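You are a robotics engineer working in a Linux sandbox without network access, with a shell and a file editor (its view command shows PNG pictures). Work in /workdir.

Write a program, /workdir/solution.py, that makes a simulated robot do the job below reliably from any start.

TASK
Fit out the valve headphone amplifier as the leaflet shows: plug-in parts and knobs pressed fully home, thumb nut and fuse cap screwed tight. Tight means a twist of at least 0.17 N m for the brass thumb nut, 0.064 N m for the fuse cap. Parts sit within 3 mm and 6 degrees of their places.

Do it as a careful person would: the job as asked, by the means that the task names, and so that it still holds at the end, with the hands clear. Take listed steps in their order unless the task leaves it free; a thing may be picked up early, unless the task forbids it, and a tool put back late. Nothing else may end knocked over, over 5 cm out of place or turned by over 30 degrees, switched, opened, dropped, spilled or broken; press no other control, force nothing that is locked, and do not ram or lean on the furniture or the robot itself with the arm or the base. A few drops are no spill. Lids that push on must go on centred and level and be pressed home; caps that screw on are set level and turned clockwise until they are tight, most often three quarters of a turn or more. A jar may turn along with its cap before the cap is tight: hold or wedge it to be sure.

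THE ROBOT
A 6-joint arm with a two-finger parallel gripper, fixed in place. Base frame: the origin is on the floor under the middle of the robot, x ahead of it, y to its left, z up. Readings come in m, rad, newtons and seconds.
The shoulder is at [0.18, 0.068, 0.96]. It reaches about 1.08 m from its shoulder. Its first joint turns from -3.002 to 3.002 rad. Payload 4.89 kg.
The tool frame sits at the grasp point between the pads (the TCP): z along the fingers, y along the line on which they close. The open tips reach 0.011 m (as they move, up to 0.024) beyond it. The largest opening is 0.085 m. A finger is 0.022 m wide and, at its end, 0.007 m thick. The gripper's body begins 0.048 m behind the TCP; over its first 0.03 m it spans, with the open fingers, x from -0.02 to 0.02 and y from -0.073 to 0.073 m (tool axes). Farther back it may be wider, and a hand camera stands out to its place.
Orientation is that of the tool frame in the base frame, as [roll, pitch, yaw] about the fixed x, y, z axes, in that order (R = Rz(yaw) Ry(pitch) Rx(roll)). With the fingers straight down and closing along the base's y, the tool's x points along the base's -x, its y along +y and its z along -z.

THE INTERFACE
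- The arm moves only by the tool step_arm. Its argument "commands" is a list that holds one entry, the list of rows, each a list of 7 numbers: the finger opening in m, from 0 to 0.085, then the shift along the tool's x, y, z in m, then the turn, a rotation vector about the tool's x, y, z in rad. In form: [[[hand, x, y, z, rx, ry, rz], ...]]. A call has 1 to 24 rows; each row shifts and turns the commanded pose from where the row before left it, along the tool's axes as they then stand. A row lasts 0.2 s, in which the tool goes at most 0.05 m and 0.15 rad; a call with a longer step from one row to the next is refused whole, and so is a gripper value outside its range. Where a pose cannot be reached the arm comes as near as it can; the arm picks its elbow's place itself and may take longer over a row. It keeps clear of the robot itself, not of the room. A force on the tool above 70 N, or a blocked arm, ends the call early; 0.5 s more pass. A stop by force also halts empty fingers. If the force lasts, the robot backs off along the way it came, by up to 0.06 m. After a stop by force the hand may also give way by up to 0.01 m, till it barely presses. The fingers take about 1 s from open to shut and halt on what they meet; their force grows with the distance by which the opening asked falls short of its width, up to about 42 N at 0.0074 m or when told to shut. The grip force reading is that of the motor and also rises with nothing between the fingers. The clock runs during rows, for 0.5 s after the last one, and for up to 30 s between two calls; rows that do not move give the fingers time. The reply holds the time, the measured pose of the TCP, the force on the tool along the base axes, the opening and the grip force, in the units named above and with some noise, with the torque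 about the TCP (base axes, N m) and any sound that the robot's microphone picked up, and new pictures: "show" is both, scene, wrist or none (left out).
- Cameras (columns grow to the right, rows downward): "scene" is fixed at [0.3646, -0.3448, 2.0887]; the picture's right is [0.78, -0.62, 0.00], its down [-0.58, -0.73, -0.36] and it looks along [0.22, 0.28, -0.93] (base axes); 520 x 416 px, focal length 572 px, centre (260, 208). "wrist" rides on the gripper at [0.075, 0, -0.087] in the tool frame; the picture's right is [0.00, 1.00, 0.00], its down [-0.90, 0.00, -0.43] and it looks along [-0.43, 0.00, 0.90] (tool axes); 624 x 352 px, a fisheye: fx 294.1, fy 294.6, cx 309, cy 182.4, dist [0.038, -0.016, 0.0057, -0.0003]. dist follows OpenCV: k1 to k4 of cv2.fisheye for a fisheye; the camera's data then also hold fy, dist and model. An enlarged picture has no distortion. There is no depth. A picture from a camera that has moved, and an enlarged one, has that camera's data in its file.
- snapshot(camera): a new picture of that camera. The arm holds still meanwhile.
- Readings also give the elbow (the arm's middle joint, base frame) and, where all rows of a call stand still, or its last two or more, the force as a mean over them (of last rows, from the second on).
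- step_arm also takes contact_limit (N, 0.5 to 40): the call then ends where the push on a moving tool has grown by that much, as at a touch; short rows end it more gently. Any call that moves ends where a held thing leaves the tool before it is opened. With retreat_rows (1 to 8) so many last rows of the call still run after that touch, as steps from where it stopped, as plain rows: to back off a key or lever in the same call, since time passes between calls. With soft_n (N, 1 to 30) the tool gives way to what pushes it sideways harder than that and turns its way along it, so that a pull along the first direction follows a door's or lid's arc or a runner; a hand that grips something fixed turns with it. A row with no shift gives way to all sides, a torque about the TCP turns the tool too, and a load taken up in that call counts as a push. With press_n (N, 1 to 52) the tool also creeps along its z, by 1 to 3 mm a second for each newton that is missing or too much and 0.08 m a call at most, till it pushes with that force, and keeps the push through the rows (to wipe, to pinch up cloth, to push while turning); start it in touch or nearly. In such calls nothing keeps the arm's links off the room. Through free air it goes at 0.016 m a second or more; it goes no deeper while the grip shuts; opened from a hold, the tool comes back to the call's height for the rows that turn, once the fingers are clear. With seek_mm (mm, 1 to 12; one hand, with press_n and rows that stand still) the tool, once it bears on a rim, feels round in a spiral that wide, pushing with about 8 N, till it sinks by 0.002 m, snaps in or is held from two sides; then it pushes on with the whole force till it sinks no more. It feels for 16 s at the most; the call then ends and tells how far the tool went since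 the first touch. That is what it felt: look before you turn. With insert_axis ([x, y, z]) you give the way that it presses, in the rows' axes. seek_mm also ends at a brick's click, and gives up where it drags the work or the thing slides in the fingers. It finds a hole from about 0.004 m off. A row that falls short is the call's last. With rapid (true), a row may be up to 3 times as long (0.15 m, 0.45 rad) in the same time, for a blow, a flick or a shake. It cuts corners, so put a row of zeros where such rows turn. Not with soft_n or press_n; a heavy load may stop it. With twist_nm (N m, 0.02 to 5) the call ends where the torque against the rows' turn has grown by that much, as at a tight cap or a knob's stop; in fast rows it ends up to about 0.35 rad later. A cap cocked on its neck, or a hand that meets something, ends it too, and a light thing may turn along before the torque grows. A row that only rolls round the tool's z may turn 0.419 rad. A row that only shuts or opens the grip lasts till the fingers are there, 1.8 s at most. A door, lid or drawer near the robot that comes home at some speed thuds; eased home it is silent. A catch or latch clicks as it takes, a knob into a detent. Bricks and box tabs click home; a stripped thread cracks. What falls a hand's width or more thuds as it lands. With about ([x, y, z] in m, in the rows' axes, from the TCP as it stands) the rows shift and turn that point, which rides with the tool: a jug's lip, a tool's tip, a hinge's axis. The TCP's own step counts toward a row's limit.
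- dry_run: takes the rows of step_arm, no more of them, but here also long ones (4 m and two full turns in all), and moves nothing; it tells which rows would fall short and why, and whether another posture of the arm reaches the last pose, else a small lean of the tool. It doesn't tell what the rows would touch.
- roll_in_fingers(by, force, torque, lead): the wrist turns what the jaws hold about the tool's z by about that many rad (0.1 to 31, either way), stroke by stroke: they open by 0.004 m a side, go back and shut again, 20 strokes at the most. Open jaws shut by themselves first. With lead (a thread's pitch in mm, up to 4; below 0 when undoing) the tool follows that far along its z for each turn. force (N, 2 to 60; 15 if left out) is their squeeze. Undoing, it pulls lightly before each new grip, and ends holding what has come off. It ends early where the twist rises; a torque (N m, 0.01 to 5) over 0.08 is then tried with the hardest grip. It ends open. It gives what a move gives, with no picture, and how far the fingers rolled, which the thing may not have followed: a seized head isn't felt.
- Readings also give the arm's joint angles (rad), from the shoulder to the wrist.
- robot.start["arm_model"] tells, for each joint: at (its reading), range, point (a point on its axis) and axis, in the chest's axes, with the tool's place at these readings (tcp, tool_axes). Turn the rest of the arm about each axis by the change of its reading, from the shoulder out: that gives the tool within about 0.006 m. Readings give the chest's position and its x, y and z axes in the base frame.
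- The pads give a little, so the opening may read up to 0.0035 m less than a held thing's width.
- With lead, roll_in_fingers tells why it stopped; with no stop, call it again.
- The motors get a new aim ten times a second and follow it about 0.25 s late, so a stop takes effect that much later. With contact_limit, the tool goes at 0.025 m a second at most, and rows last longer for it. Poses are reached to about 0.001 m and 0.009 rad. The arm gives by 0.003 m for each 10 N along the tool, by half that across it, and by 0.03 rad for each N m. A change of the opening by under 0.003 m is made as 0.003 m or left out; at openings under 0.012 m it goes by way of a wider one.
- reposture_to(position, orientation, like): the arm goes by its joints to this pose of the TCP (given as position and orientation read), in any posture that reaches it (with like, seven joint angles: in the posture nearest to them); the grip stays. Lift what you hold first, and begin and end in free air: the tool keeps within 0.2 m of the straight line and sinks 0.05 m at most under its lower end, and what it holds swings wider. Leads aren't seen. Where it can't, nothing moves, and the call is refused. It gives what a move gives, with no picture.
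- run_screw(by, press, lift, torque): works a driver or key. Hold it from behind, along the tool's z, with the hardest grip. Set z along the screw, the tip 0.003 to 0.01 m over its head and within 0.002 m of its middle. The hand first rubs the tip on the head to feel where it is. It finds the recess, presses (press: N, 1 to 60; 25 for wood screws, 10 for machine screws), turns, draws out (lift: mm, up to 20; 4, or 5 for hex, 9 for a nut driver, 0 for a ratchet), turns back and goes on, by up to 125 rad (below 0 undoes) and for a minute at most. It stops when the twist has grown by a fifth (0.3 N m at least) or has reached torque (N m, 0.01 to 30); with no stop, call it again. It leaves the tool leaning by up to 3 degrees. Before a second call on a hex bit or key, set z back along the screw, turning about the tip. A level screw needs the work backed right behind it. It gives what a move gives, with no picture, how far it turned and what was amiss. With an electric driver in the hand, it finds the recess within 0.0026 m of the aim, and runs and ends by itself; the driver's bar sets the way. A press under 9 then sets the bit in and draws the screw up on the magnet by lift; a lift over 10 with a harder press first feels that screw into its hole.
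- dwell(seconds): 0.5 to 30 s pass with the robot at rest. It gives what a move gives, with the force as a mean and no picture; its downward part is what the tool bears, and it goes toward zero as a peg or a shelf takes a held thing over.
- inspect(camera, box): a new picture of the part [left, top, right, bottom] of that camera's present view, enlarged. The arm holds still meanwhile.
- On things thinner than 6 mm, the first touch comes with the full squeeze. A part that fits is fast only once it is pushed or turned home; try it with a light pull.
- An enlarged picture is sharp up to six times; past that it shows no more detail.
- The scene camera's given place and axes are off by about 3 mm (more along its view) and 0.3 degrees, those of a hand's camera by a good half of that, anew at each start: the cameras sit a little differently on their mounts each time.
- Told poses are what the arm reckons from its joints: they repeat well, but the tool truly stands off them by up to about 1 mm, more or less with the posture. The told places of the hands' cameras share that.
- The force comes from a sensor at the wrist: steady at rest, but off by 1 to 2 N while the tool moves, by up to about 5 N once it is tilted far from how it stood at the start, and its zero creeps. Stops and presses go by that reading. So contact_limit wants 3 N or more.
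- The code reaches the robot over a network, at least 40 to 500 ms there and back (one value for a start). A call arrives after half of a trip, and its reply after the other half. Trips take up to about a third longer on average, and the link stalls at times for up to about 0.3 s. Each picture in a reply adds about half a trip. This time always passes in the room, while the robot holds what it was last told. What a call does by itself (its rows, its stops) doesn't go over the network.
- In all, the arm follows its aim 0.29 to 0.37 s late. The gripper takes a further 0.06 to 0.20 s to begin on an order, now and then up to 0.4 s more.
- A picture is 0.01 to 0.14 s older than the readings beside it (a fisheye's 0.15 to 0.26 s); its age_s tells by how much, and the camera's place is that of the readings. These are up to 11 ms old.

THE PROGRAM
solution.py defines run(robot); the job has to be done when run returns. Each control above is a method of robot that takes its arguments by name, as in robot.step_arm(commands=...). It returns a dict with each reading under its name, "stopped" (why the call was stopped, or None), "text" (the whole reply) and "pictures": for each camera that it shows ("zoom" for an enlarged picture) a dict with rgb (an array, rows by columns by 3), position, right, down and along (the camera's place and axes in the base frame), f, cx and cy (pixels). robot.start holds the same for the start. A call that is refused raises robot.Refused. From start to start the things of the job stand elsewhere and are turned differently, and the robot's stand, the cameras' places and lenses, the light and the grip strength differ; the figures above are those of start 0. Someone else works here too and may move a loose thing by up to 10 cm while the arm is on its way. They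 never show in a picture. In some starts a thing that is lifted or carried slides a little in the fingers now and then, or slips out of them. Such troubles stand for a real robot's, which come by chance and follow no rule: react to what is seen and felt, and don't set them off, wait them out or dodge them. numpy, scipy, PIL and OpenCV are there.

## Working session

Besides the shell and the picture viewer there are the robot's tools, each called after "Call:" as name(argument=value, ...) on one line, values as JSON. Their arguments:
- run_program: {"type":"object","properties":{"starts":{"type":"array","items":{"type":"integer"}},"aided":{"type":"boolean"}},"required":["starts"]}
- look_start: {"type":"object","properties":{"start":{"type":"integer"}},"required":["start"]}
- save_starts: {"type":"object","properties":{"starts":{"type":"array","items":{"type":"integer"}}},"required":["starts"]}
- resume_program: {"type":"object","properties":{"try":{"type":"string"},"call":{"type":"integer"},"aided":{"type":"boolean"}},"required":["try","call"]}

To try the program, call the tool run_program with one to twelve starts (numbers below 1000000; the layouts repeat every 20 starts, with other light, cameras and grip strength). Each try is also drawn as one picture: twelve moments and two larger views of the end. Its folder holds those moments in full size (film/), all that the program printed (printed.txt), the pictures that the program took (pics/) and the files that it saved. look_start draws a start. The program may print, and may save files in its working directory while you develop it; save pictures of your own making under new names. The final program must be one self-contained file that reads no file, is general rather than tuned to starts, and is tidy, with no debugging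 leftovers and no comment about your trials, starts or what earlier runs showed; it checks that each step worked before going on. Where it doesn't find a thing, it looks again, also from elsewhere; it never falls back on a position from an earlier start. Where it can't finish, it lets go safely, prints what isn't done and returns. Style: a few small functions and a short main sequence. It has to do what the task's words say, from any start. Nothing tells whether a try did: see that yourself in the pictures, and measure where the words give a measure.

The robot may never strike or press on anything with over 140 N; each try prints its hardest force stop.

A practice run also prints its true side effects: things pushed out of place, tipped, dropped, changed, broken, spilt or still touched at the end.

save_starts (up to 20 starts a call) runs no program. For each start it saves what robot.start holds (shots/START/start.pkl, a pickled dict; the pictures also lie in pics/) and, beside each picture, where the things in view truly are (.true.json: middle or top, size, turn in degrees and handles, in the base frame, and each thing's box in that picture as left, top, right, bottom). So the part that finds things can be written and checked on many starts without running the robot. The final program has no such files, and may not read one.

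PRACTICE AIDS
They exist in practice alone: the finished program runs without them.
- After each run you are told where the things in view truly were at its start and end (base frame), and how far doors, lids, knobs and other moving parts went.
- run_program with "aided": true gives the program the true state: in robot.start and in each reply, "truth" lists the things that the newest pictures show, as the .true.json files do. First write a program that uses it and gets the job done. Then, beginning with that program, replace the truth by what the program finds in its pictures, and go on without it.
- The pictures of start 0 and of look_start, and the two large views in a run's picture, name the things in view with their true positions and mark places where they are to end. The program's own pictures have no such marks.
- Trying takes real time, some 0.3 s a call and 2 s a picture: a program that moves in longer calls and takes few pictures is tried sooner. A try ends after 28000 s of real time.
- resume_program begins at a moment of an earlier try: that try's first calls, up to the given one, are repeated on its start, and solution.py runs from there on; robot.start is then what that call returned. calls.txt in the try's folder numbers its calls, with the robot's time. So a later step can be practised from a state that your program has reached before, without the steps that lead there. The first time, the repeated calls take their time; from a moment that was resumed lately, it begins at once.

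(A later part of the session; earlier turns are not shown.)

Call:
run_program(starts=[250,251,252,253,254,255,256,257,258,259])

```text
start 250: the program ran to its end; ended at 938 s after 314 calls; force stops 0; side effects: none; picture: runs/050_start250/film.png
truly, at the start (base frame, m): amplifier chassis middle [0.4, -0.614, 0.797], turned -140.0 degrees; valve screen middle [0.271, -0.429, 0.778], turned -128.0 degrees; valve screen middle [0.221, -0.575, 0.778], turned -47.0 degrees; transformer cover middle [0.422, -0.284, 0.766], turned 163.0 degrees; fuse middle [0.449, -0.392, 0.778], turned -135.0 degrees; large valve middle [0.573, -0.516, 0.815], turned -135.0 degrees; small valve middle [0.53, -0.474, 0.796], turned -135.0 degrees; capacitor middle [0.489, -0.433, 0.791], turned -135.0 degrees; control knob middle [0.28, -0.501, 0.749], turned 85.0 degrees; large valve middle [0.269, -0.82, 0.815], turned -135.0 degrees; small valve middle [0.226, -0.778, 0.796], turned -135.0 degrees; capacitor middle [0.185, -0.737, 0.791], turned -135.0 degrees; control knob middle [0.181, -0.655, 0.749], turned -124.0 degrees; brass thumb nut middle [0.221, -0.465, 0.747], turned 102.0 degrees; fuse cap middle [0.202, -0.891, 0.752], turned -36.0 degrees; jack adapter middle [0.145, -0.697, 0.77], turned -135.0 degrees
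truly, at the end (base frame, m): amplifier chassis middle [0.4, -0.614, 0.797], turned -140.0 degrees; valve screen middle [0.478, -0.538, 0.828], turned -163.0 degrees; valve screen middle [0.312, -0.678, 0.828], turned -67.0 degrees; transformer cover middle [0.433, -0.652, 0.816], turned 130.0 degrees; large valve middle [0.512, -0.591, 0.846], turned -140.0 degrees; small valve middle [0.478, -0.538, 0.828], turned 130.0 degrees; capacitor middle [0.359, -0.646, 0.822], turned -140.0 degrees; control knob middle [0.408, -0.527, 0.803], turned 110.0 degrees; large valve middle [0.36, -0.721, 0.846], turned -140.0 degrees; small valve middle [0.313, -0.678, 0.828], turned 130.0 degrees; capacitor middle [0.439, -0.579, 0.822], turned -140.0 degrees; control knob middle [0.313, -0.607, 0.803], turned -73.0 degrees; brass thumb nut middle [0.433, -0.652, 0.85], turned 163.0 degrees; fuse cap middle [0.391, -0.603, 0.816], turned 83.0 degrees; jack adapter middle [0.359, -0.565, 0.818], turned -110.0 degrees; amplifier leaflet middle [0.541, -0.792, 0.873], turned -133.0 degrees

start 251: the program ran to its end; ended at 1003 s after 344 calls; force stops 0; side effects: none; picture: runs/050_start251/film.png
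truly, at the start (base frame, m): amplifier chassis middle [0.516, -0.565, 0.797], turned -127.0 degrees; valve screen middle [0.351, -0.526, 0.778], turned 121.0 degrees; valve screen middle [0.275, -0.479, 0.778], turned 71.0 degrees; transformer cover middle [0.758, -0.347, 0.766], turned -55.0 degrees; large valve middle [0.714, -0.445, 0.815], turned -135.0 degrees; small valve middle [0.672, -0.403, 0.796], turned -135.0 degrees; capacitor middle [0.615, -0.357, 0.786], turned 158.0 degrees; control knob middle [0.687, -0.481, 0.749], turned 138.0 degrees; large valve middle [0.41, -0.75, 0.815], turned -135.0 degrees; small valve middle [0.368, -0.707, 0.796], turned -135.0 degrees; capacitor middle [0.327, -0.666, 0.791], turned -135.0 degrees; control knob middle [0.304, -0.57, 0.749], turned 174.0 degrees; brass thumb nut middle [0.489, -0.392, 0.747], turned 52.0 degrees; fuse cap middle [0.371, -0.781, 0.752], turned 56.0 degrees; jack adapter middle [0.286, -0.626, 0.77], turned -135.0 degrees; pillar middle [0.152, -0.753, 0.83], turned -135.0 degrees
truly, at the end (base frame, m): amplifier chassis middle [0.517, -0.565, 0.797], turned -127.0 degrees; valve screen middle [0.575, -0.473, 0.828], turned 99.0 degrees; valve screen middle [0.446, -0.647, 0.828], turned 50.0 degrees; transformer cover middle [0.556, -0.595, 0.816], turned -127.0 degrees; large valve middle [0.62, -0.518, 0.846], turned -127.0 degrees; small valve middle [0.574, -0.474, 0.828], turned 143.0 degrees; capacitor middle [0.484, -0.606, 0.822], turned -127.0 degrees; control knob middle [0.43, -0.578, 0.803], turned -125.0 degrees; large valve middle [0.501, -0.679, 0.846], turned -127.0 degrees; small valve middle [0.446, -0.647, 0.828], turned 143.0 degrees; capacitor middle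 [0.546, -0.522, 0.822], turned -127.0 degrees; control knob middle [0.504, -0.478, 0.803], turned -103.0 degrees; brass thumb nut middle [0.557, -0.595, 0.85], turned 35.0 degrees; fuse cap middle [0.505, -0.557, 0.816], turned 143.0 degrees; jack adapter middle [0.465, -0.527, 0.818], turned -112.0 degrees; amplifier leaflet middle [0.646, -0.754, 0.873], turned -134.0 degrees

start 252: the program ran to its end; ended at 1141 s after 425 calls; force stops 0; side effects: none; picture: runs/050_start252/film.png
truly, at the start (base frame, m): amplifier chassis middle [0.479, -0.676, 0.797], turned 48.0 degrees; valve screen middle [0.647, -0.406, 0.778], turned 111.0 degrees; valve screen middle [0.785, -0.524, 0.778], turned -161.0 degrees; transformer cover middle [0.454, -0.421, 0.766], turned 119.0 degrees; fuse middle [0.555, -0.428, 0.778], turned -135.0 degrees; large valve middle [0.679, -0.552, 0.815], turned -135.0 degrees; small valve middle [0.636, -0.509, 0.796], turned -135.0 degrees; capacitor middle [0.595, -0.468, 0.791], turned -135.0 degrees; control knob middle [0.275, -0.671, 0.749], turned 64.0 degrees; large valve middle [0.375, -0.856, 0.815], turned -135.0 degrees; small valve middle [0.332, -0.813, 0.796], turned -135.0 degrees; capacitor middle [0.291, -0.772, 0.791], turned -135.0 degrees; control knob middle [0.308, -0.525, 0.749], turned -111.0 degrees; brass thumb nut middle [0.188, -0.753, 0.747], turned -79.0 degrees; fuse cap middle [0.369, -0.59, 0.752], turned 121.0 degrees; jack adapter middle [0.251, -0.732, 0.77], turned -135.0 degrees
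truly, at the end (base frame, m): amplifier chassis middle [0.479, -0.676, 0.797], turned 48.0 degrees; valve screen middle [0.412, -0.762, 0.828], turned 54.0 degrees; valve screen middle [0.557, -0.601, 0.828], turned 126.0 degrees; transformer cover middle [0.442, -0.643, 0.816], turned 138.0 degrees; large valve middle [0.371, -0.714, 0.846], turned -132.0 degrees; small valve middle [0.412, -0.762, 0.828], turned 138.0 degrees; capacitor middle [0.445, -0.717, 0.822], turned -132.0 degrees; control knob middle [0.566, -0.672, 0.803], turned 83.0 degrees; large valve middle [0.505, -0.566, 0.846], turned -132.0 degrees; small valve middle [0.557, -0.602, 0.828], turned 138.0 degrees; capacitor middle [0.515, -0.639, 0.822], turned -132.0 degrees; control knob middle [0.483, -0.764, 0.803], turned -79.0 degrees; brass thumb nut middle [0.442, -0.643, 0.85], turned -25.0 degrees; fuse cap middle [0.489, -0.686, 0.816], turned -51.0 degrees; jack adapter middle [0.526, -0.719, 0.818], turned -103.0 degrees; amplifier leaflet middle [0.58, -0.886, 0.873], turned -136.0 degrees
transformer cover: it is not where it was

start 253: the program ran to its end; ended at 1230 s after 362 calls; force stops 0; side effects: none; picture: runs/050_start253/film.png
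truly, at the start (base frame, m): amplifier chassis middle [0.585, 0.508, 0.797], turned -41.0 degrees; valve screen middle [0.37, 0.424, 0.778], turned 89.0 degrees; valve screen middle [0.559, 0.824, 0.778], turned -44.0 degrees; transformer cover middle [0.28, 0.528, 0.766], turned 10.0 degrees; large valve middle [0.481, 0.679, 0.815], turned -45.0 degrees; small valve middle [0.438, 0.636, 0.796], turned -45.0 degrees; capacitor middle [0.409, 0.603, 0.786], turned -14.0 degrees; control knob middle [0.506, 0.334, 0.749], turned 42.0 degrees; large valve middle [0.785, 0.375, 0.815], turned -45.0 degrees; small valve middle [0.742, 0.332, 0.796], turned -45.0 degrees; capacitor middle [0.701, 0.291, 0.791], turned -45.0 degrees; control knob middle [0.681, 0.341, 0.749], turned 125.0 degrees; brass thumb nut middle [0.394, 0.48, 0.747], turned 86.0 degrees; fuse cap middle [0.393, 0.349, 0.752], turned -59.0 degrees; jack adapter middle [0.661, 0.251, 0.77], turned -45.0 degrees; peg tier middle [0.166, 0.668, 0.756], turned -45.0 degrees
truly, at the end (base frame, m): amplifier chassis middle [0.585, 0.508, 0.797], turned -41.0 degrees; valve screen middle [0.499, 0.573, 0.828], turned 48.0 degrees; valve screen middle [0.661, 0.43, 0.828], turned -116.0 degrees; transformer cover middle [0.618, 0.545, 0.816], turned -42.0 degrees; large valve middle [0.547, 0.615, 0.846], turned -41.0 degrees; small valve middle [0.499, 0.573, 0.828], turned -131.0 degrees; capacitor middle [0.624, 0.472, 0.822], turned -41.0 degrees; control knob middle [0.498, 0.502, 0.803], turned 60.0 degrees; large valve middle [0.697, 0.483, 0.846], turned -41.0 degrees; small valve middle [0.661, 0.431, 0.828], turned -131.0 degrees; capacitor middle [0.545, 0.541, 0.822], turned -41.0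 degrees; control knob middle [0.591, 0.42, 0.803], turned -169.0 degrees; brass thumb nut middle [0.618, 0.545, 0.85], turned 28.0 degrees; fuse cap middle [0.576, 0.497, 0.816], turned -83.0 degrees; jack adapter middle [0.543, 0.46, 0.818], turned -27.0 degrees; amplifier leaflet middle [0.783, 0.627, 0.873], turned -45.0 degrees
transformer cover: it is not where it was

start 254: the program ran to its end; ended at 1033 s after 307 calls; force stops 0; side effects: none; picture: runs/050_start254/film.png
truly, at the start (base frame, m): amplifier chassis middle [0.427, -0.548, 0.797], turned -138.0 degrees; valve screen middle [0.381, -0.405, 0.778], turned 158.0 degrees; valve screen middle [0.596, -0.303, 0.778], turned 170.0 degrees; transformer cover middle [0.515, -0.21, 0.766], turned -157.0 degrees; large valve middle [0.643, -0.445, 0.815], turned -135.0 degrees; small valve middle [0.601, -0.403, 0.796], turned -135.0 degrees; capacitor middle [0.56, -0.362, 0.791], turned -135.0 degrees; control knob middle [0.313, -0.426, 0.749], turned 61.0 degrees; large valve middle [0.339, -0.75, 0.815], turned -135.0 degrees; small valve middle [0.297, -0.707, 0.796], turned -135.0 degrees; capacitor middle [0.256, -0.666, 0.791], turned -135.0 degrees; control knob middle [0.43, -0.259, 0.749], turned -56.0 degrees; brass thumb nut middle [0.144, -0.578, 0.747], turned 159.0 degrees; fuse cap middle [0.358, -0.842, 0.752], turned 64.0 degrees; jack adapter middle [0.216, -0.626, 0.77], turned -135.0 degrees; pillar middle [0.081, -0.753, 0.83], turned -135.0 degrees
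truly, at the end (base frame, m): amplifier chassis middle [0.427, -0.548, 0.797], turned -138.0 degrees; valve screen middle [0.501, -0.469, 0.828], turned 125.0 degrees; valve screen middle [0.341, -0.615, 0.828], turned 107.0 degrees; transformer cover middle [0.46, -0.584, 0.816], turned -138.0 degrees; large valve middle [0.538, -0.521, 0.846], turned -138.0 degrees; small valve middle [0.501, -0.469, 0.828], turned 132.0 degrees; capacitor middle [0.387, -0.581, 0.822], turned -138.0 degrees; control knob middle [0.431, -0.46, 0.803], turned 88.0 degrees; large valve middle [0.39, -0.656, 0.846], turned -138.0 degrees; small valve middle [0.341, -0.614, 0.828], turned 132.0 degrees; capacitor middle [0.464, -0.511, 0.822], turned -138.0 degrees; control knob middle [0.339, -0.543, 0.803], turned -88.0 degrees; brass thumb nut middle [0.46, -0.585, 0.85], turned 160.0 degrees; fuse cap middle [0.417, -0.537, 0.816], turned 142.0 degrees; jack adapter middle [0.384, -0.5, 0.818], turned -107.0 degrees; amplifier leaflet middle [0.68, -0.635, 0.873], turned -131.0 degrees

start 255: the program ran to its end; ended at 1012 s after 322 calls; force stops 0; side effects: none; picture: runs/050_start255/film.png
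truly, at the start (base frame, m): amplifier chassis middle [0.712, 0.135, 0.797], turned -88.0 degrees; valve screen middle [0.565, 0.195, 0.778], turned 79.0 degrees; valve screen middle [0.512, 0.314, 0.778], turned 42.0 degrees; transformer cover middle [0.512, 0.433, 0.766], turned -140.0 degrees; fuse middle [0.595, 0.39, 0.778], turned -90.0 degrees; large valve middle [0.77, 0.39, 0.815], turned -90.0 degrees; small valve middle [0.71, 0.39, 0.796], turned -90.0 degrees; capacitor middle [0.652, 0.379, 0.786], turned 91.0 degrees; control knob middle [0.692, 0.312, 0.749], turned -170.0 degrees; large valve middle [0.77, -0.04, 0.815], turned -90.0 degrees; small valve middle [0.71, -0.04, 0.796], turned -90.0 degrees; capacitor middle [0.652, -0.04, 0.791], turned -90.0 degrees; control knob middle [0.519, 0.018, 0.749], turned -167.0 degrees; brass thumb nut middle [0.568, 0.262, 0.747], turned 100.0 degrees; fuse cap middle [0.565, 0.144, 0.752], turned -49.0 degrees; jack adapter middle [0.595, -0.04, 0.77], turned -90.0 degrees
truly, at the end (base frame, m): amplifier chassis middle [0.712, 0.135, 0.797], turned -88.0 degrees; valve screen middle [0.708, 0.027, 0.828], turned 22.0 degrees; valve screen middle [0.7, 0.243, 0.828], turned 89.0 degrees; transformer cover middle [0.762, 0.137, 0.816], turned -178.0 degrees; large valve middle [0.77, 0.037, 0.846], turned -88.0 degrees; small valve middle [0.7, 0.243, 0.828], turned 2.0 degrees; capacitor middle [0.712, 0.083, 0.822], turned -88.0 degrees; control knob middle [0.652, 0.071, 0.803], turned -78.0 degrees; large valve middle [0.764, 0.237, 0.846], turned -88.0 degrees; small valve middle [0.708, 0.027, 0.828], turned -178.0 degrees; capacitor middle [0.708, 0.187, 0.822], turned -88.0 degrees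; control knob middle [0.648, 0.195, 0.803], turned -120.0 degrees; brass thumb nut middle [0.762, 0.137, 0.85], turned 122.0 degrees; fuse cap middle [0.698, 0.135, 0.816], turned 17.0 degrees; jack adapter middle [0.648, 0.133, 0.818], turned -88.0 degrees; amplifier leaflet middle [0.935, 0.186, 0.873], turned -89.0 degrees

start 256: the program ran to its end; ended at 1051 s after 326 calls; force stops 0; side effects: none; picture: runs/050_start256/film.png
truly, at the start (base frame, m): amplifier chassis middle [0.366, 0.672, 0.797], turned -49.0 degrees; valve screen middle [0.224, 0.967, 0.778], turned 131.0 degrees; valve screen middle [0.323, 0.506, 0.778], turned -175.0 degrees; transformer cover middle [0.084, 0.836, 0.766], turned -171.0 degrees; large valve middle [0.269, 0.891, 0.815], turned -45.0 degrees; small valve middle [0.226, 0.849, 0.796], turned -45.0 degrees; capacitor middle [0.185, 0.808, 0.791], turned -45.0 degrees; control knob middle [0.097, 0.693, 0.749], turned -50.0 degrees; large valve middle [0.573, 0.587, 0.815], turned -45.0 degrees; small valve middle [0.53, 0.544, 0.796], turned -45.0 degrees; capacitor middle [0.489, 0.503, 0.791], turned -45.0 degrees; control knob middle [0.17, 0.598, 0.749], turned -31.0 degrees; brass thumb nut middle [0.262, 0.528, 0.747], turned -58.0 degrees; fuse cap middle [0.534, 0.451, 0.752], turned 82.0 degrees; jack adapter middle [0.449, 0.463, 0.77], turned -45.0 degrees
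truly, at the end (base frame, m): amplifier chassis middle [0.366, 0.672, 0.797], turned -49.0 degrees; valve screen middle [0.43, 0.585, 0.828], turned 126.0 degrees; valve screen middle [0.29, 0.748, 0.828], turned -120.0 degrees; transformer cover middle [0.404, 0.704, 0.816], turned 130.0 degrees; large valve middle [0.473, 0.632, 0.846], turned -49.0 degrees; small valve middle [0.431, 0.584, 0.828], turned -49.0 degrees; capacitor middle [0.399, 0.631, 0.822], turned -49.0 degrees; control knob middle [0.279, 0.678, 0.803], turned -54.0 degrees; large valve middle [0.343, 0.783, 0.846], turned -49.0 degrees; small valve middle [0.29, 0.749, 0.828], turned 41.0 degrees; capacitor middle [0.331, 0.71, 0.822], turned -49.0 degrees; control knob middle [0.36, 0.584, 0.803], turned -51.0 degrees; brass thumb nut middle [0.404, 0.704, 0.85], turned -59.0 degrees; fuse cap middle [0.356, 0.663, 0.816], turned -173.0 degrees; jack adapter middle [0.318, 0.63, 0.818], turned -20.0 degrees; amplifier leaflet middle [0.526, 0.844, 0.873], turned -44.0 degrees

start 257: the program ran to its end; ended at 1094 s after 320 calls; force stops 0; side effects: none; picture: runs/050_start257/film.png
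truly, at the start (base frame, m): amplifier chassis middle [0.479, -0.528, 0.797], turned -140.0 degrees; valve screen middle [0.655, -0.251, 0.778], turned 69.0 degrees; valve screen middle [0.463, -0.328, 0.778], turned 158.0 degrees; transformer cover middle [0.347, -0.439, 0.766], turned 122.0 degrees; large valve middle [0.679, -0.41, 0.815], turned -135.0 degrees; small valve middle [0.636, -0.368, 0.796], turned -135.0 degrees; capacitor middle [0.595, -0.327, 0.791], turned -135.0 degrees; control knob middle [0.207, -0.509, 0.749], turned 141.0 degrees; large valve middle [0.375, -0.714, 0.815], turned -135.0 degrees; small valve middle [0.332, -0.672, 0.796], turned -135.0 degrees; capacitor middle [0.298, -0.624, 0.786], turned -8.0 degrees; control knob middle [0.261, -0.454, 0.749], turned 105.0 degrees; brass thumb nut middle [0.465, -0.219, 0.747], turned -14.0 degrees; fuse cap middle [0.283, -0.529, 0.752], turned -104.0 degrees; jack adapter middle [0.251, -0.59, 0.77], turned -135.0 degrees; cross beam middle [-0.103, -0.81, 0.745], turned -135.0 degrees
truly, at the end (base frame, m): amplifier chassis middle [0.479, -0.528, 0.797], turned -140.0 degrees; valve screen middle [0.392, -0.592, 0.828], turned -41.0 degrees; valve screen middle [0.556, -0.453, 0.828], turned 124.0 degrees; transformer cover middle [0.512, -0.567, 0.816], turned 131.0 degrees; large valve middle [0.591, -0.505, 0.846], turned -140.0 degrees; small valve middle [0.556, -0.452, 0.828], turned 130.0 degrees; capacitor middle [0.517, -0.493, 0.822], turned -140.0 degrees; control knob middle [0.486, -0.441, 0.803], turned -179.0 degrees; large valve middle [0.439, -0.635, 0.846], turned -140.0 degrees; small valve middle [0.392, -0.592, 0.828], turned 130.0 degrees; capacitor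 middle [0.438, -0.561, 0.822], turned -140.0 degrees; control knob middle [0.392, -0.521, 0.803], turned 100.0 degrees; brass thumb nut middle [0.512, -0.566, 0.85], turned -42.0 degrees; fuse cap middle [0.47, -0.518, 0.816], turned -90.0 degrees; jack adapter middle [0.438, -0.48, 0.818], turned -110.0 degrees; amplifier leaflet middle [0.621, -0.696, 0.873], turned -137.0 degrees

start 258: the program ran to its end; ended at 909 s after 316 calls; force stops 0; side effects: none; picture: runs/050_start258/film.png
truly, at the start (base frame, m): amplifier chassis middle [0.542, -0.63, 0.797], turned -137.0 degrees; valve screen middle [0.538, -0.382, 0.778], turned 69.0 degrees; valve screen middle [0.624, -0.261, 0.778], turned 55.0 degrees; transformer cover middle [0.568, -0.298, 0.766], turned -129.0 degrees; fuse middle [0.59, -0.392, 0.778], turned -135.0 degrees; large valve middle [0.714, -0.516, 0.815], turned -135.0 degrees; small valve middle [0.672, -0.474, 0.796], turned -135.0 degrees; capacitor middle [0.631, -0.433, 0.791], turned -135.0 degrees; control knob middle [0.779, -0.436, 0.749], turned 171.0 degrees; large valve middle [0.41, -0.82, 0.815], turned -135.0 degrees; small valve middle [0.368, -0.778, 0.796], turned -135.0 degrees; capacitor middle [0.327, -0.737, 0.791], turned -135.0 degrees; control knob middle [0.389, -0.581, 0.749], turned -163.0 degrees; brass thumb nut middle [0.409, -0.442, 0.747], turned 180.0 degrees; fuse cap middle [0.444, -0.542, 0.752], turned 100.0 degrees; jack adapter middle [0.286, -0.697, 0.77], turned -135.0 degrees
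truly, at the end (base frame, m): amplifier chassis middle [0.542, -0.63, 0.797], turned -137.0 degrees; valve screen middle [0.615, -0.551, 0.828], turned 7.0 degrees; valve screen middle [0.458, -0.698, 0.828], turned -63.0 degrees; transformer cover middle [0.576, -0.666, 0.816], turned -47.0 degrees; large valve middle [0.653, -0.602, 0.846], turned -137.0 degrees; small valve middle [0.616, -0.55, 0.828], turned 133.0 degrees; capacitor middle [0.503, -0.664, 0.822], turned -137.0 degrees; control knob middle [0.455, -0.627, 0.803], turned 80.0 degrees; large valve middle [0.507, -0.739, 0.846], turned -137.0 degrees; small valve middle [0.458, -0.698, 0.828], turned 133.0 degrees; capacitor middle [0.579, -0.593, 0.822], turned -137.0 degrees; control knob middle [0.545, -0.542, 0.803], turned -149.0 degrees; brass thumb nut middle [0.577, -0.667, 0.85], turned 171.0 degrees; fuse cap middle [0.533, -0.62, 0.816], turned 100.0 degrees; jack adapter middle [0.499, -0.584, 0.818], turned -107.0 degrees; amplifier leaflet middle [0.685, -0.783, 0.873], turned -136.0 degrees

start 259: the program ran to its end; ended at 918 s after 313 calls; force stops 0; side effects: none; picture: runs/050_start259/film.png
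truly, at the start (base frame, m): amplifier chassis middle [0.773, -0.058, 0.797], turned -85.0 degrees; valve screen middle [0.574, -0.157, 0.778], turned -53.0 degrees; valve screen middle [0.721, 0.229, 0.778], turned -139.0 degrees; transformer cover middle [0.547, 0.033, 0.766], turned -84.0 degrees; large valve middle [0.82, 0.14, 0.815], turned -90.0 degrees; small valve middle [0.76, 0.14, 0.796], turned -90.0 degrees; capacitor middle [0.702, 0.14, 0.791], turned -90.0 degrees; control knob middle [0.55, -0.272, 0.749], turned -157.0 degrees; large valve middle [0.82, -0.29, 0.815], turned -90.0 degrees; small valve middle [0.76, -0.29, 0.796], turned -90.0 degrees; capacitor middle [0.702, -0.29, 0.791], turned -90.0 degrees; control knob middle [0.832, -0.393, 0.749], turned -63.0 degrees; brass thumb nut middle [0.623, -0.086, 0.747], turned 2.0 degrees; fuse cap middle [0.571, -0.089, 0.752], turned -135.0 degrees; jack adapter middle [0.645, -0.29, 0.77], turned -90.0 degrees
truly, at the end (base frame, m): amplifier chassis middle [0.773, -0.058, 0.797], turned -85.0 degrees; valve screen middle [0.757, 0.049, 0.828], turned -64.0 degrees; valve screen middle [0.775, -0.166, 0.828], turned 166.0 degrees; transformer cover middle [0.823, -0.054, 0.816], turned -86.0 degrees; large valve middle [0.82, 0.046, 0.846], turned -85.0 degrees; small valve middle [0.757, 0.049, 0.828], turned -175.0 degrees; capacitor middle [0.776, -0.11, 0.822], turned -85.0 degrees; control knob middle [0.707, -0.001, 0.803], turned -107.0 degrees; large valve middle [0.837, -0.153, 0.846], turned -85.0 degrees; small valve middle [0.774, -0.166, 0.828], turned -175.0 degrees; capacitor middle [0.767, -0.006, 0.822], turned -85.0 degrees; control knob middle [0.717, -0.125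, 0.803], turned 17.0 degrees; brass thumb nut middle [0.823, -0.054, 0.85], turned -33.0 degrees; fuse cap middle [0.76, -0.059, 0.816], turned -69.0 degrees; jack adapter middle [0.71, -0.063, 0.818], turned -55.0 degrees; amplifier leaflet middle [0.991, -0.064, 0.873], turned -90.0 degrees
```

View /workdir/runs/050_start252/film.png

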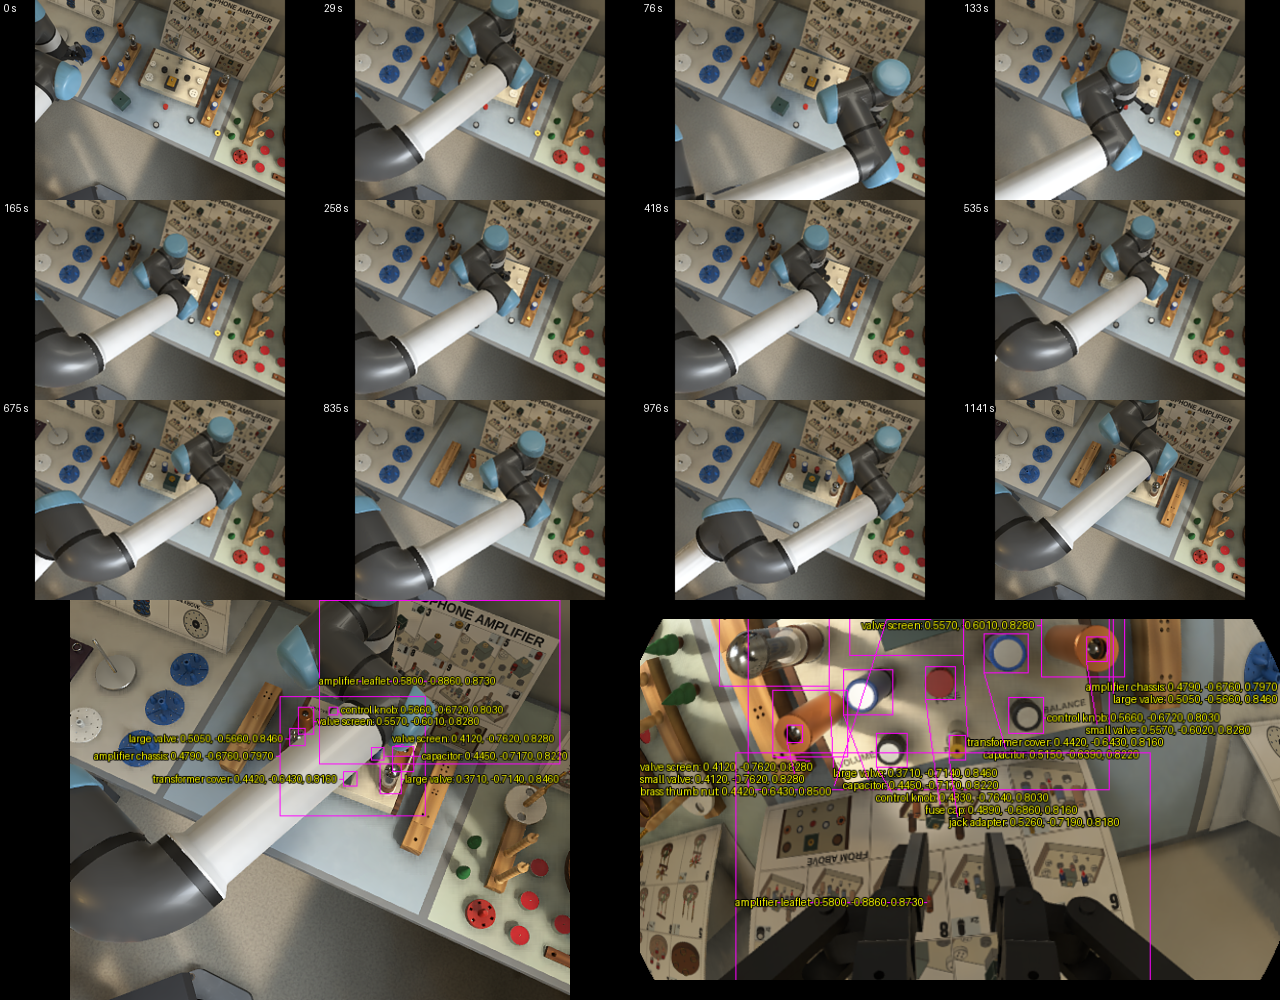

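```bash
cd /workdir; for d in runs/050_start25*; do echo -n "$d first roll: "; grep -n roll_in $d/calls.txt | head -1 | cut -c1-60; echo -n "   rolls: "; grep -c roll_in $d/calls.txt; cat $d/printed.txt; done; sed -n 1,12p runs/050_start252/calls.txt | cut -c1-200
```

```text
runs/050_start250 first roll: 50:50 185.2 s roll_in_fingers
   rolls: 12
runs/050_start251 first roll: 56:56 205.2 s roll_in_fingers
   rolls: 12
runs/050_start252 first roll: 77:77 258.0 s roll_in_fingers
   rolls: 12
transformer cover: it is not where it was
runs/050_start253 first roll: 89:89 363.9 s roll_in_fingers
   rolls: 12
transformer cover: it is not where it was
runs/050_start254 first roll: 50:50 205.1 s roll_in_fingers
   rolls: 12
runs/050_start255 first roll: 56:56 213.3 s roll_in_fingers
   rolls: 12
runs/050_start256 first roll: 58:58 216.6 s roll_in_fingers
   rolls: 12
runs/050_start257 first roll: 56:56 232.4 s roll_in_fingers
   rolls: 12
runs/050_start258 first roll: 51:51 183.4 s roll_in_fingers
   rolls: 12
runs/050_start259 first roll: 49:49 179.0 s roll_in_fingers
   rolls: 12
1 2.5 s step_arm
2 2.5 s inspect
3 7.9 s step_arm
4 8.0 s inspect
5 10.1 s step_arm
6 10.2 s inspect
7 13.2 s step_arm
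8 13.3 s inspect
9 15.2 s step_arm
10 15.3 s inspect
11 17.8 s step_arm
12 17.9 s inspect
```

```bash
cd /workdir && sed -n 420,800p solution.py
```

```text
def finger_reach(opening):
    """How far the finger tips stand beyond the tool's origin."""
    return np.interp(opening, [12, 30, 42, 56, 70, 85], [24.3, 23.6, 22.5, 20.2, 16.5, 11])


def gripper(opening, pose=np.eye(4)):
    """The hand with its camera and fingers."""
    tip, gap = finger_reach(opening), opening / 2
    solids = [box(20, 26, -100, -48), box(20, 42, -100, -75), can(38, -150, -100),
              box(12, 17, -130, -83, x=-42), box(16, 16, -115, -89, x=80), box(20, 12, -115, -100, x=50)]
    for side in (-1, 1):
        solids += [box(11, 3.5, tip - 37.5, tip, y=side * (gap + 3.5)),
                   box(7, 3.5, tip - 45, tip - 6.5, y=side * (gap + 10)),
                   box(14, 16, tip - 60, tip - 38, y=side * (gap + 16)),
                   box(19, 18 + gap / 8, -92, tip - 60, y=side * (44 + gap / 8))]
    return Body(solids, pose)


def wrist_axes(place, axis):
    """The middle of the wrist and the axes of its first two joints, for a tool along axis."""
    middle = place - 242 * axis
    out = middle - SHOULDER
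    pan = heading(out) - np.arcsin(134 / max(134, norm(out[:2])))
    side = np.array([-np.sin(pan), np.cos(pan), 0])
    return middle, side, unit(np.cross(axis, side))


def posture(tool):
    """The reach that is left over, the last joint's angle and the wrist joints' places."""
    x, axis = tool[:3, 0], tool[:3, 2]
    middle, side, link = wrist_axes(tool[:3, 3], axis)
    second = middle - 100 * link
    roll = np.arctan2(np.cross(x, link) @ axis, -x @ link)
    return 817 - norm(second - 134 * side - SHOULDER), roll, np.array([middle, second, second - 127 * side])


def steps_between(poses):
    return [inv(a) @ b for a, b in zip(poses, poses[1:])]


def within_reach(tool):
    """The tool pose, drawn in toward the robot if the arm is too short for it."""
    for _ in range(4):
        tool = frame(min(0, posture(tool)[0] - 2) * unit(tool[:3, 3] * (1, 1, 0))) @ tool
    return tool


def path(start, end, step):
    """Tool poses along a line as straight as the reach allows, turning so that the last joint stays in its range."""
    rolls = posture(start)[1], posture(end)[1]

    def between(share):
        mixed = start + share * (end - start)
        place, axis = mixed[:3, 3], unit(mixed[:3, 2])
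        x = -put(frame(turn=axis * np.interp(share, (0, 1), rolls)), wrist_axes(place, axis)[2])
        return within_reach(np.vstack([np.c_[x, np.cross(axis, x), axis, place], (0, 0, 0, 1)]))

    count = int(norm(end[:3, 3] - start[:3, 3]) / step) + 1
    while True:
        poses = [between(k / count) for k in range(count + 1)]
        if all(norm(turn_of(s)) < 0.14 and norm(s[:3, 3]) < step for s in steps_between(poses)):
            return poses
        count += 1 + count // 5


class Arm:
    """The robot, driven by poses of its tool in the base frame."""

    def __init__(self, robot):
        self.robot, self.hand, self.mount = robot, WIDE_OPEN, CAMERA
        self.aim, self.heard = None, ""
        self.read(robot.start)

    def call(self, control, **arguments):
        try:
            return getattr(self.robot, control)(**arguments)
        except self.robot.Refused as refusal:
            raise Trouble(f"the robot refused: {refusal}") from refusal

    def read(self, reply):
        """Takes in a reply. The commanded pose lies within a motor step of the measured one."""
        self.halt = reply["stopped"] or ("it is out of reach" if "out of reach" in reply["text"] else "")
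        self.opening = 1000 * reply["grip_width"]
        self.heard, self.twist = self.heard + str(reply.get("heard", "")), reply["moment"][2]
        turn = Rotation.from_euler("xyz", reply["orientation"]).as_rotvec()
        self.tool = frame(1000 * np.array(reply["position"]), turn)
        lead = np.eye(4) if self.aim is None else inv(self.tool) @ self.aim
        self.aim = self.tool @ frame(np.clip(lead[:3, 3], -0.6, 0.6), np.clip(turn_of(lead), -0.005, 0.005))

    @property
    def place(self):
        return self.tool[:3, 3]

    def send(self, poses, **options):
        """Runs through the poses, the first being the present one. False if it was stopped."""
        rows = [[self.hand / 1000, *(s[:3, 3] / 1000).tolist(), *turn_of(s).tolist()] for s in steps_between(poses)]
        for k in range(0, len(rows), 24):
            self.aim = poses[min(k + 24, len(rows))]
            self.read(self.call("step_arm", commands=[rows[k:k + 24]], **options))
            if self.halt:
                return False
        return True

    def grip(self, opening):
        self.hand = min(opening, WIDE_OPEN)
        self.send([self.aim] * 4)

    def press(self, force, rows, change=np.eye(4), **options):
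        """Pushes straight down, making the change of pose meanwhile."""
        down = (-self.aim[2, :3]).tolist()
        self.send([self.aim] + [change @ self.aim] * rows, press_n=force, insert_axis=down, **options)

    def move(self, *goals, step=45, **options):
        """Goes straight from goal to goal, coming to rest at each. False if it was stopped."""
        poses = [self.aim]
        for goal in goals:
            way = path(poses[-1], goal, step)
            poses += way[1:] + way[-1:]
        return self.send(poses, **options)

    def picture(self, point, half):
        """An enlarged picture of what lies within half of the point."""
        seen = put(inv(self.tool @ self.mount), point)
        middle = (309, 182) + 296 * np.arctan2(norm(seen[:2]), seen[2]) * unit(seen[:2])
        size = max(296 * np.arctan2(half, norm(seen)), 45)
        middle = np.clip(middle, (20, 20), (604, 332))
        corners = np.clip(np.r_[middle - size, middle + size], 0, (624, 352) * 2)
        reply = self.call("inspect", camera="wrist", box=corners.round().astype(int).tolist())
        return View(reply["pictures"]["zoom"], self.tool, self.mount, self.opening)

    def rise(self):
        self.move(raised(self.aim, max(0, TABLE + 240 - self.place[2])))

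    def view(self, point, half, distance, swing=0.0, slant=-0.17):
        """Takes the camera above the point, as upright as the reach allows, for a picture."""
        for tilt in np.arange(0, 0.8, 0.1):
            tool = pointing_down(heading(point) + swing, tilt * np.cos(swing))
            tool[:3, 3] = point - put(tool @ CAMERA, (0, slant * distance, distance))
            if posture(tool)[0] > 15:
                break
        self.move(tool)
        return self.picture(point, half)


# ---------------------------------------------------------------- the things

DECK, RACK_TOP, RACK_SIDES = 50.0, 34.0, (215, -215)


def both(solid):
    """A solid and its mirror image across the middle of the chassis."""
    return [solid, solid._replace(centre=np.multiply(solid.centre, (-1, 1, 1)))]


def pins(radius, length, spots):
    return [can(radius, -length, 0, "any", x, y) for x, y in spots]


def square(half):
    return list(product((-half, half), repeat=2))


CASE = [box(128, 90, 0, DECK, "cream"), *both(box(5.7, 89.5, 0, DECK, "brown", 133.7))]
CHASSIS = [*CASE, *both(can(17.9, DECK, 64.6, "cream", 100, 55)), *both(can(13.4, DECK, 64.6, "cream", 108, -8)),
           *both(can(13.4, DECK, 64.6, "black", 52, -2)), *both(can(2.9, 53, 66.3, "steel", 62, -62)),
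           can(6.8, DECK, 71.8, "black", 0, -14), can(8.6, DECK, 83, "steel", 0, -64),
           box(24.6, 24.6, DECK, 80, "black", 0, 50), box(15.8, 20.5, 80, 93, "brass", 0, 50),
           can(2.8, 93, 113.2, "steel", 0, 50)]
RACK = [box(113, 22, 0, RACK_TOP, "wood")]
RACKS = [box(113, 22, 0, RACK_TOP, "wood", y=side) for side in RACK_SIDES]
SHEET = [box(148.5, 210, -0.1, 0.1, "any", 148.5)]
STAND = [box(155, 215, -300, 6, None, 148.5)]
# the table, and the neighbours' places on either side with their leaflets
SURROUNDINGS = [box(600, 900, -50, 0), box(500, 200, 0, 190, y=-580), box(500, 200, 0, 190, y=595),
                box(100, 200, 0, 270, x=270, y=-580), box(100, 200, 0, 270, x=270, y=565)]
ANY_WAY = 24


class Kind(NamedTuple):
    name: str
    solids: list
    places: list                        # where it belongs on the chassis
    grip: float                         # its width between the fingers
    depth: float                        # how far the finger tips go below its top
    entry: float                        # how far above its place it first meets the chassis
    sunk: float                         # below this height it has found the way in
    snap: int = 0                       # the most push, in N, that the grip gives it if it has to snap home
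    thread: tuple = None                # pitch and torque, if it screws on
    slot: tuple = None                  # where it stands in its rack, if it comes in one
    turns: int = ANY_WAY                # how many ways round it fits
    faces: range = range(0, 360, 15)    # the directions, in degrees, from which it can be gripped

    @property
    def keyed(self):
        return self.snap and self.turns < ANY_WAY


# the parts, in the order of the leaflet's steps
LEAFLET = [
    Kind("transformer cover", [box(28, 28, 0, 52.5, "green"), disc(3.5, 52.5, "black"), box(26, 26, -0.1, 0.1, "any")],
         [(0, 50, DECK)], grip=56, depth=35, entry=45, sunk=4, turns=4, faces=range(0, 360, 90)),
    Kind("thumb nut", [can(12.2, 5, 14, "brass"), can(7, 0, 5, "brass"), disc(3.5, 14, "brass"), disc(3.5, 0, "any")],
         [(0, 50, 103)], grip=25, depth=11, entry=11, sunk=8.5, thread=(1.0, 0.22)),
    Kind("fuse", [can(2.9, 0, 32, "steel")],
         [(0, -14, 51)], grip=6.3, depth=8, entry=21, sunk=5, slot=(-92, 0, 22)),
    Kind("fuse cap", [can(11, 0, 23.7, "red"), disc(7.5, 0, "any")],
         [(0, -14, 64)], grip=22, depth=14, entry=19, sunk=7, thread=(2.0, 0.1)),
    Kind("capacitor", [can(12.4, 0, 45.4, "blue"), disc(9.5, 46.5, "white"), *pins(1.2, 12, [(-6, 0), (6, 0)])],
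         [(-52, -2, 65), (52, -2, 65)], grip=25, depth=22, entry=12, sunk=8.5, snap=30,
         slot=(-35, 0, RACK_TOP), turns=2),
    Kind("small valve",
         [can(11.4, 0, 14.5, "black"), can(10.4, 14.5, 46), ball(10.4, 46.3, "steel"), *pins(1, 11, square(4.2))],
         [(-108, -8, 65), (108, -8, 65)], grip=21, depth=26, entry=11, sunk=7.2, snap=30,
         slot=(23, 0, RACK_TOP), turns=4, faces=range(15, 360, 30)),
    Kind("valve screen", [can(15.4, 0, 75.8, "copper"), disc(7, 75.8, "black"), disc(14, 0, "any")],
         [(-108, -8, DECK), (108, -8, DECK)], grip=31.4, depth=30, entry=72, sunk=5),
    Kind("large valve",
         [can(16.3, 0, 25, "brown"), can(15.5, 25, 80), ball(15.5, 80, "steel"), *pins(1.4, 13, square(5.8))],
         [(-100, 55, 65), (100, 55, 65)], grip=31, depth=34, entry=13, sunk=8.5, snap=30,
         slot=(83, 0, RACK_TOP), turns=4, faces=range(15, 360, 30)),
    Kind("knob", [can(12.8, 0, 18.2, "black"), disc(9, 18.2, "white"), disc(3.2, 0, "any")],
         [(-62, -62, 54), (62, -62, 54)], grip=26, depth=14, entry=13, sunk=6, snap=12),
    Kind("jack adapter",
         [can(5.9, 0, 22.3, "vivid"), disc(5.9, 22.3, "any"), disc(1.7, 22.4, "any"), can(3.2, -30, 0, "vivid")],
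         [(0, -64, 82)], grip=12, depth=16, entry=31, sunk=20, snap=39, slot=(-92, 0, RACK_TOP)),
]


def upside_down(part):
    return frame(part.top * UP, (np.pi, 0, 0))


def on_its_side(part):
    return frame(part.half[0, 0] * UP, (0, np.pi / 2, 0)) @ frame(-part.centre[0])


def ways_to_rest(part, spot, step):
    """The part in each pose in which it could rest on the spot, turned in steps of so many degrees."""
    turns = [0] if part.round else range(0, 90, step)
    return [*part.at(raised(spot, -part.bottom)).turned(turns), *part.at(spot @ upside_down(part)).turned(turns),
            *part.at(spot @ on_its_side(part)).turned(range(0, 360, step))]


# ---------------------------------------------------------------- the bench

LIKELY = 0.38
SURVEY = [(-110, 240), (120, 240), (120, 0), (120, -240), (-110, -240), (-110, 0)]
TILES = list(product(range(-200, 201, 100), range(-300, 301, 100), [0]))


def find_furniture(arm):
    """The chassis and the pair of racks beside it, looked for where the scene camera points."""
    scene = arm.robot.start["pictures"]["scene"]
    eye, ray = 1000 * np.array(scene["position"]), np.array(scene["along"])
    middle = eye + ray * (TABLE - eye[2]) / ray[2]
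    for ahead, swing in ((40, 0), (-60, 0.6), (120, -0.6)):
        spot = frame(middle, heading(middle) * UP) @ frame((ahead, 0, 0))
        view = arm.view(spot[:3, 3], 480, 600, swing)
        score, chassis = best_match([view], Body(CHASSIS, spot).turned(range(0, 360, 5)), 260)
        beside = [frame(chassis.place, heading(chassis.place) * UP) @ frame((0, y, 0)) for y in RACK_SIDES]
        racks = [best_match([view], Body(RACK, pose).turned(range(-40, 41, 4)), 130, [chassis]) for pose in beside]
        if min(score, racks[0][0], racks[1][0]) > LIKELY:
            left, right = (rack.place for _, rack in racks)
            pair = Body(RACKS, frame((left + right) / 2, (heading(left - right) - np.pi / 2) * UP))
            return view, *(fit([view], body, spans=(10, 5, 3)) for body in (chassis, pair))
    raise Trouble("the chassis and its racks are not to be seen")


def find_leaflet(views, racks):
    """The stand on which the leaflet leans, somewhere behind the chassis."""
    sheets = [Body(SHEET, racks.pose @ frame((150, y, 7), (0, -np.pi / 3, 0))) for y in (-105, -35, 35, 105)]
    matches = [best_match(views[-1:], [guess], 50)[1] for sheet in sheets for guess in sheet.turned(range(-2, 3))]
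    fits = [fit(views, match, spans=(8, 4)) for match in matches]
    return Body(STAND, max(fits, key=lambda sheet: evidence(views, sheet, [])).pose)


def clutter(view, known):
    """Posts that stand for the strongly coloured things which the known bodies do not account for."""
    ticks = np.arange(-200, 200, 8)
    spots = np.array(list(product(ticks + view.eye[0], ticks + view.eye[1], [TABLE + 30])))
    spots = spots[view.shows(spots, 3)]
    colourful = np.maximum(view.colours["vivid"], view.colours["leaf"])
    spots = spots[view.sample(colourful, 0, np.zeros((1, 3)), spots) > 0.8]
    ground = view.eye + (spots - view.eye) * (view.eye[2] - TABLE) / (view.eye[2] - TABLE - 30)
    spots = spots[in_sight(view.eye, ground, [view.hand, *known], shrink=-8)]
    return [Body([can(5, -30, 30)], frame(spot)) for spot in spots]


def evidence(views, body, others):
    """Grows with each piece of the outline that the pictures show, and falls with each that they do not."""
    return sum((share - 0.45) * length for share, length in (view.support(body, others) for view in views))


def overall(views, body, others):
    """The body's score over all the pictures, each counting by how much of it it shows."""
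    lengths = [view.support(body, others)[1] for view in views]
    scores = [length and view.search(body, 3, others)[0] for view, length in zip(views, lengths)]
    return np.average([*scores, UNSEEN], weights=[*lengths, 30])


class Bench:
    """What stands where. The racks' frame lies between them, with x away from the robot."""

    def __init__(self, arm):
        self.arm, self.fitted, self.loose = arm, [], []
        overview, self.chassis, self.racks = find_furniture(arm)
        views = self.look_round(mount_leeway=(2, 2, 3, 0.004, 0.004, 0.004))
        self.surroundings = [find_leaflet(views + [overview], self.racks), Body(SURROUNDINGS, self.racks.pose)]
        self.take_stock(views, self.as_supplied)

    def things(self, but=None):
        return [body for body in (self.chassis, self.racks, *self.fitted, *self.loose) if body is not but]

    def obstacles(self, but=None):
        return self.things(but) + self.surroundings + self.clutter

    def homes(self, kind):
        """The places for this kind of part that are still empty."""
        taken = sum(part.kind is kind for part in self.fitted)
        return [self.chassis.pose @ frame(place) for place in kind.places[taken:]]

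    def slots(self, kind):
        return [self.racks.pose @ frame((0, y, 0)) @ frame(kind.slot, np.pi / 2 * UP) for y in RACK_SIDES if kind.slot]

    def missing(self, kind):
        return len(self.homes(kind)) > sum(part.kind is kind for part in self.loose)

    def move_chassis(self, pose):
        change = pose @ inv(self.chassis.pose)
        for body in (self.chassis, *self.fitted):
            body.pose = change @ body.pose
        return change

    def look_round(self, swing=0.0, **calibration):
        """Pictures of the whole bench. They also tell the furniture's poses and, if asked, how the camera sits."""
        arm, spans = self.arm, (6, 3, 1.5, 1, 0.7)
        views = [arm.view(put(self.racks.pose, (x, y, 0)), 170, 380, swing) for x, y in SURVEY]
        close = [arm.view(self.chassis.place + 55 * UP, 165, 245, side) for side in (-1.5, 1.5)]
        self.move_chassis(best_match(close, Body(CASE, self.chassis.pose).turned(range(-30, 31, 3)), 110)[1].pose)
        self.move_chassis(fit(views + close, self.chassis, others=self.fitted, spans=spans, **calibration).pose)
        self.racks = fit(views, self.racks, others=[self.chassis], spans=spans)
        arm.mount = views[0].mount
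        return views

    def take_stock(self, views, expected):
        """Finds the parts that are not fitted yet, the big ones first: where they are expected, else anywhere."""
        kinds = [kind for kind in sorted(LEAFLET, key=lambda kind: -kind.grip) for _ in kind.places]
        self.loose = []
        for kind in filter(self.missing, kinds):
            score, part = best_match(views, *expected(kind), self.things() + self.surroundings)
            self.loose += [part] if score > 0.45 else []
        for kind in filter(self.missing, kinds):
            self.loose += filter(None, [self.hunt(kind, views)])
        known = self.things() + self.surroundings[:1]
        self.clutter = [post for view in views for post in clutter(view, known)
                        if self.surroundings[1].distance(post.place[None]).min() > 0]

    def as_supplied(self, kind):
        """The poses to try for a part that stands in its rack or on the table, and how far round them to look."""
        part = Body(kind.solids, np.eye(4), kind)
        if kind.slot:
            return [part.at(slot) for slot in self.slots(kind)], 5
        turns = [0] if part.round else range(0, 90, 5)
        return [guess for tile in TILES for guess in part.at(self.racks.pose @ frame(tile)).turned(turns)], 72

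    def leads(self, kind, views):
        """Where a part may be: for each lead, the part there and the other poses that it could have."""
        part, others = Body(kind.solids, np.eye(4), kind), self.things() + self.surroundings
        spots = [self.racks.pose @ frame(spot) for spot in TILES + list(product((-80, 0, 80), RACK_SIDES, [RACK_TOP]))]
        spots += [self.chassis.pose @ frame(spot) for spot in product((-90, 0, 90), (-45, 45), [DECK])]
        for spot in spots:
            ways = ways_to_rest(part, spot, 30) if part.round else part.at(spot).turned(range(0, 90, 6))
            for guess in filter(None, (best_match([view], ways, 72, others)[1] for view in views)):
                yield guess, ways_to_rest(part, frame((*guess.middle[:2], spot[2, 3])), 15)
        for seat in self.homes(kind) + self.slots(kind):
            if not near([body for body in others if body.kind is kind], part.at(seat).middle, 1):
                heights = np.linspace(0, kind.entry, kind.entry // 4 + 1)
                guess = best_match(views, [part.at(raised(seat, height)) for height in heights], 4, others)[1]
                yield from [(guess, [guess])] if guess else []

    def hunt(self, kind, views):
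```

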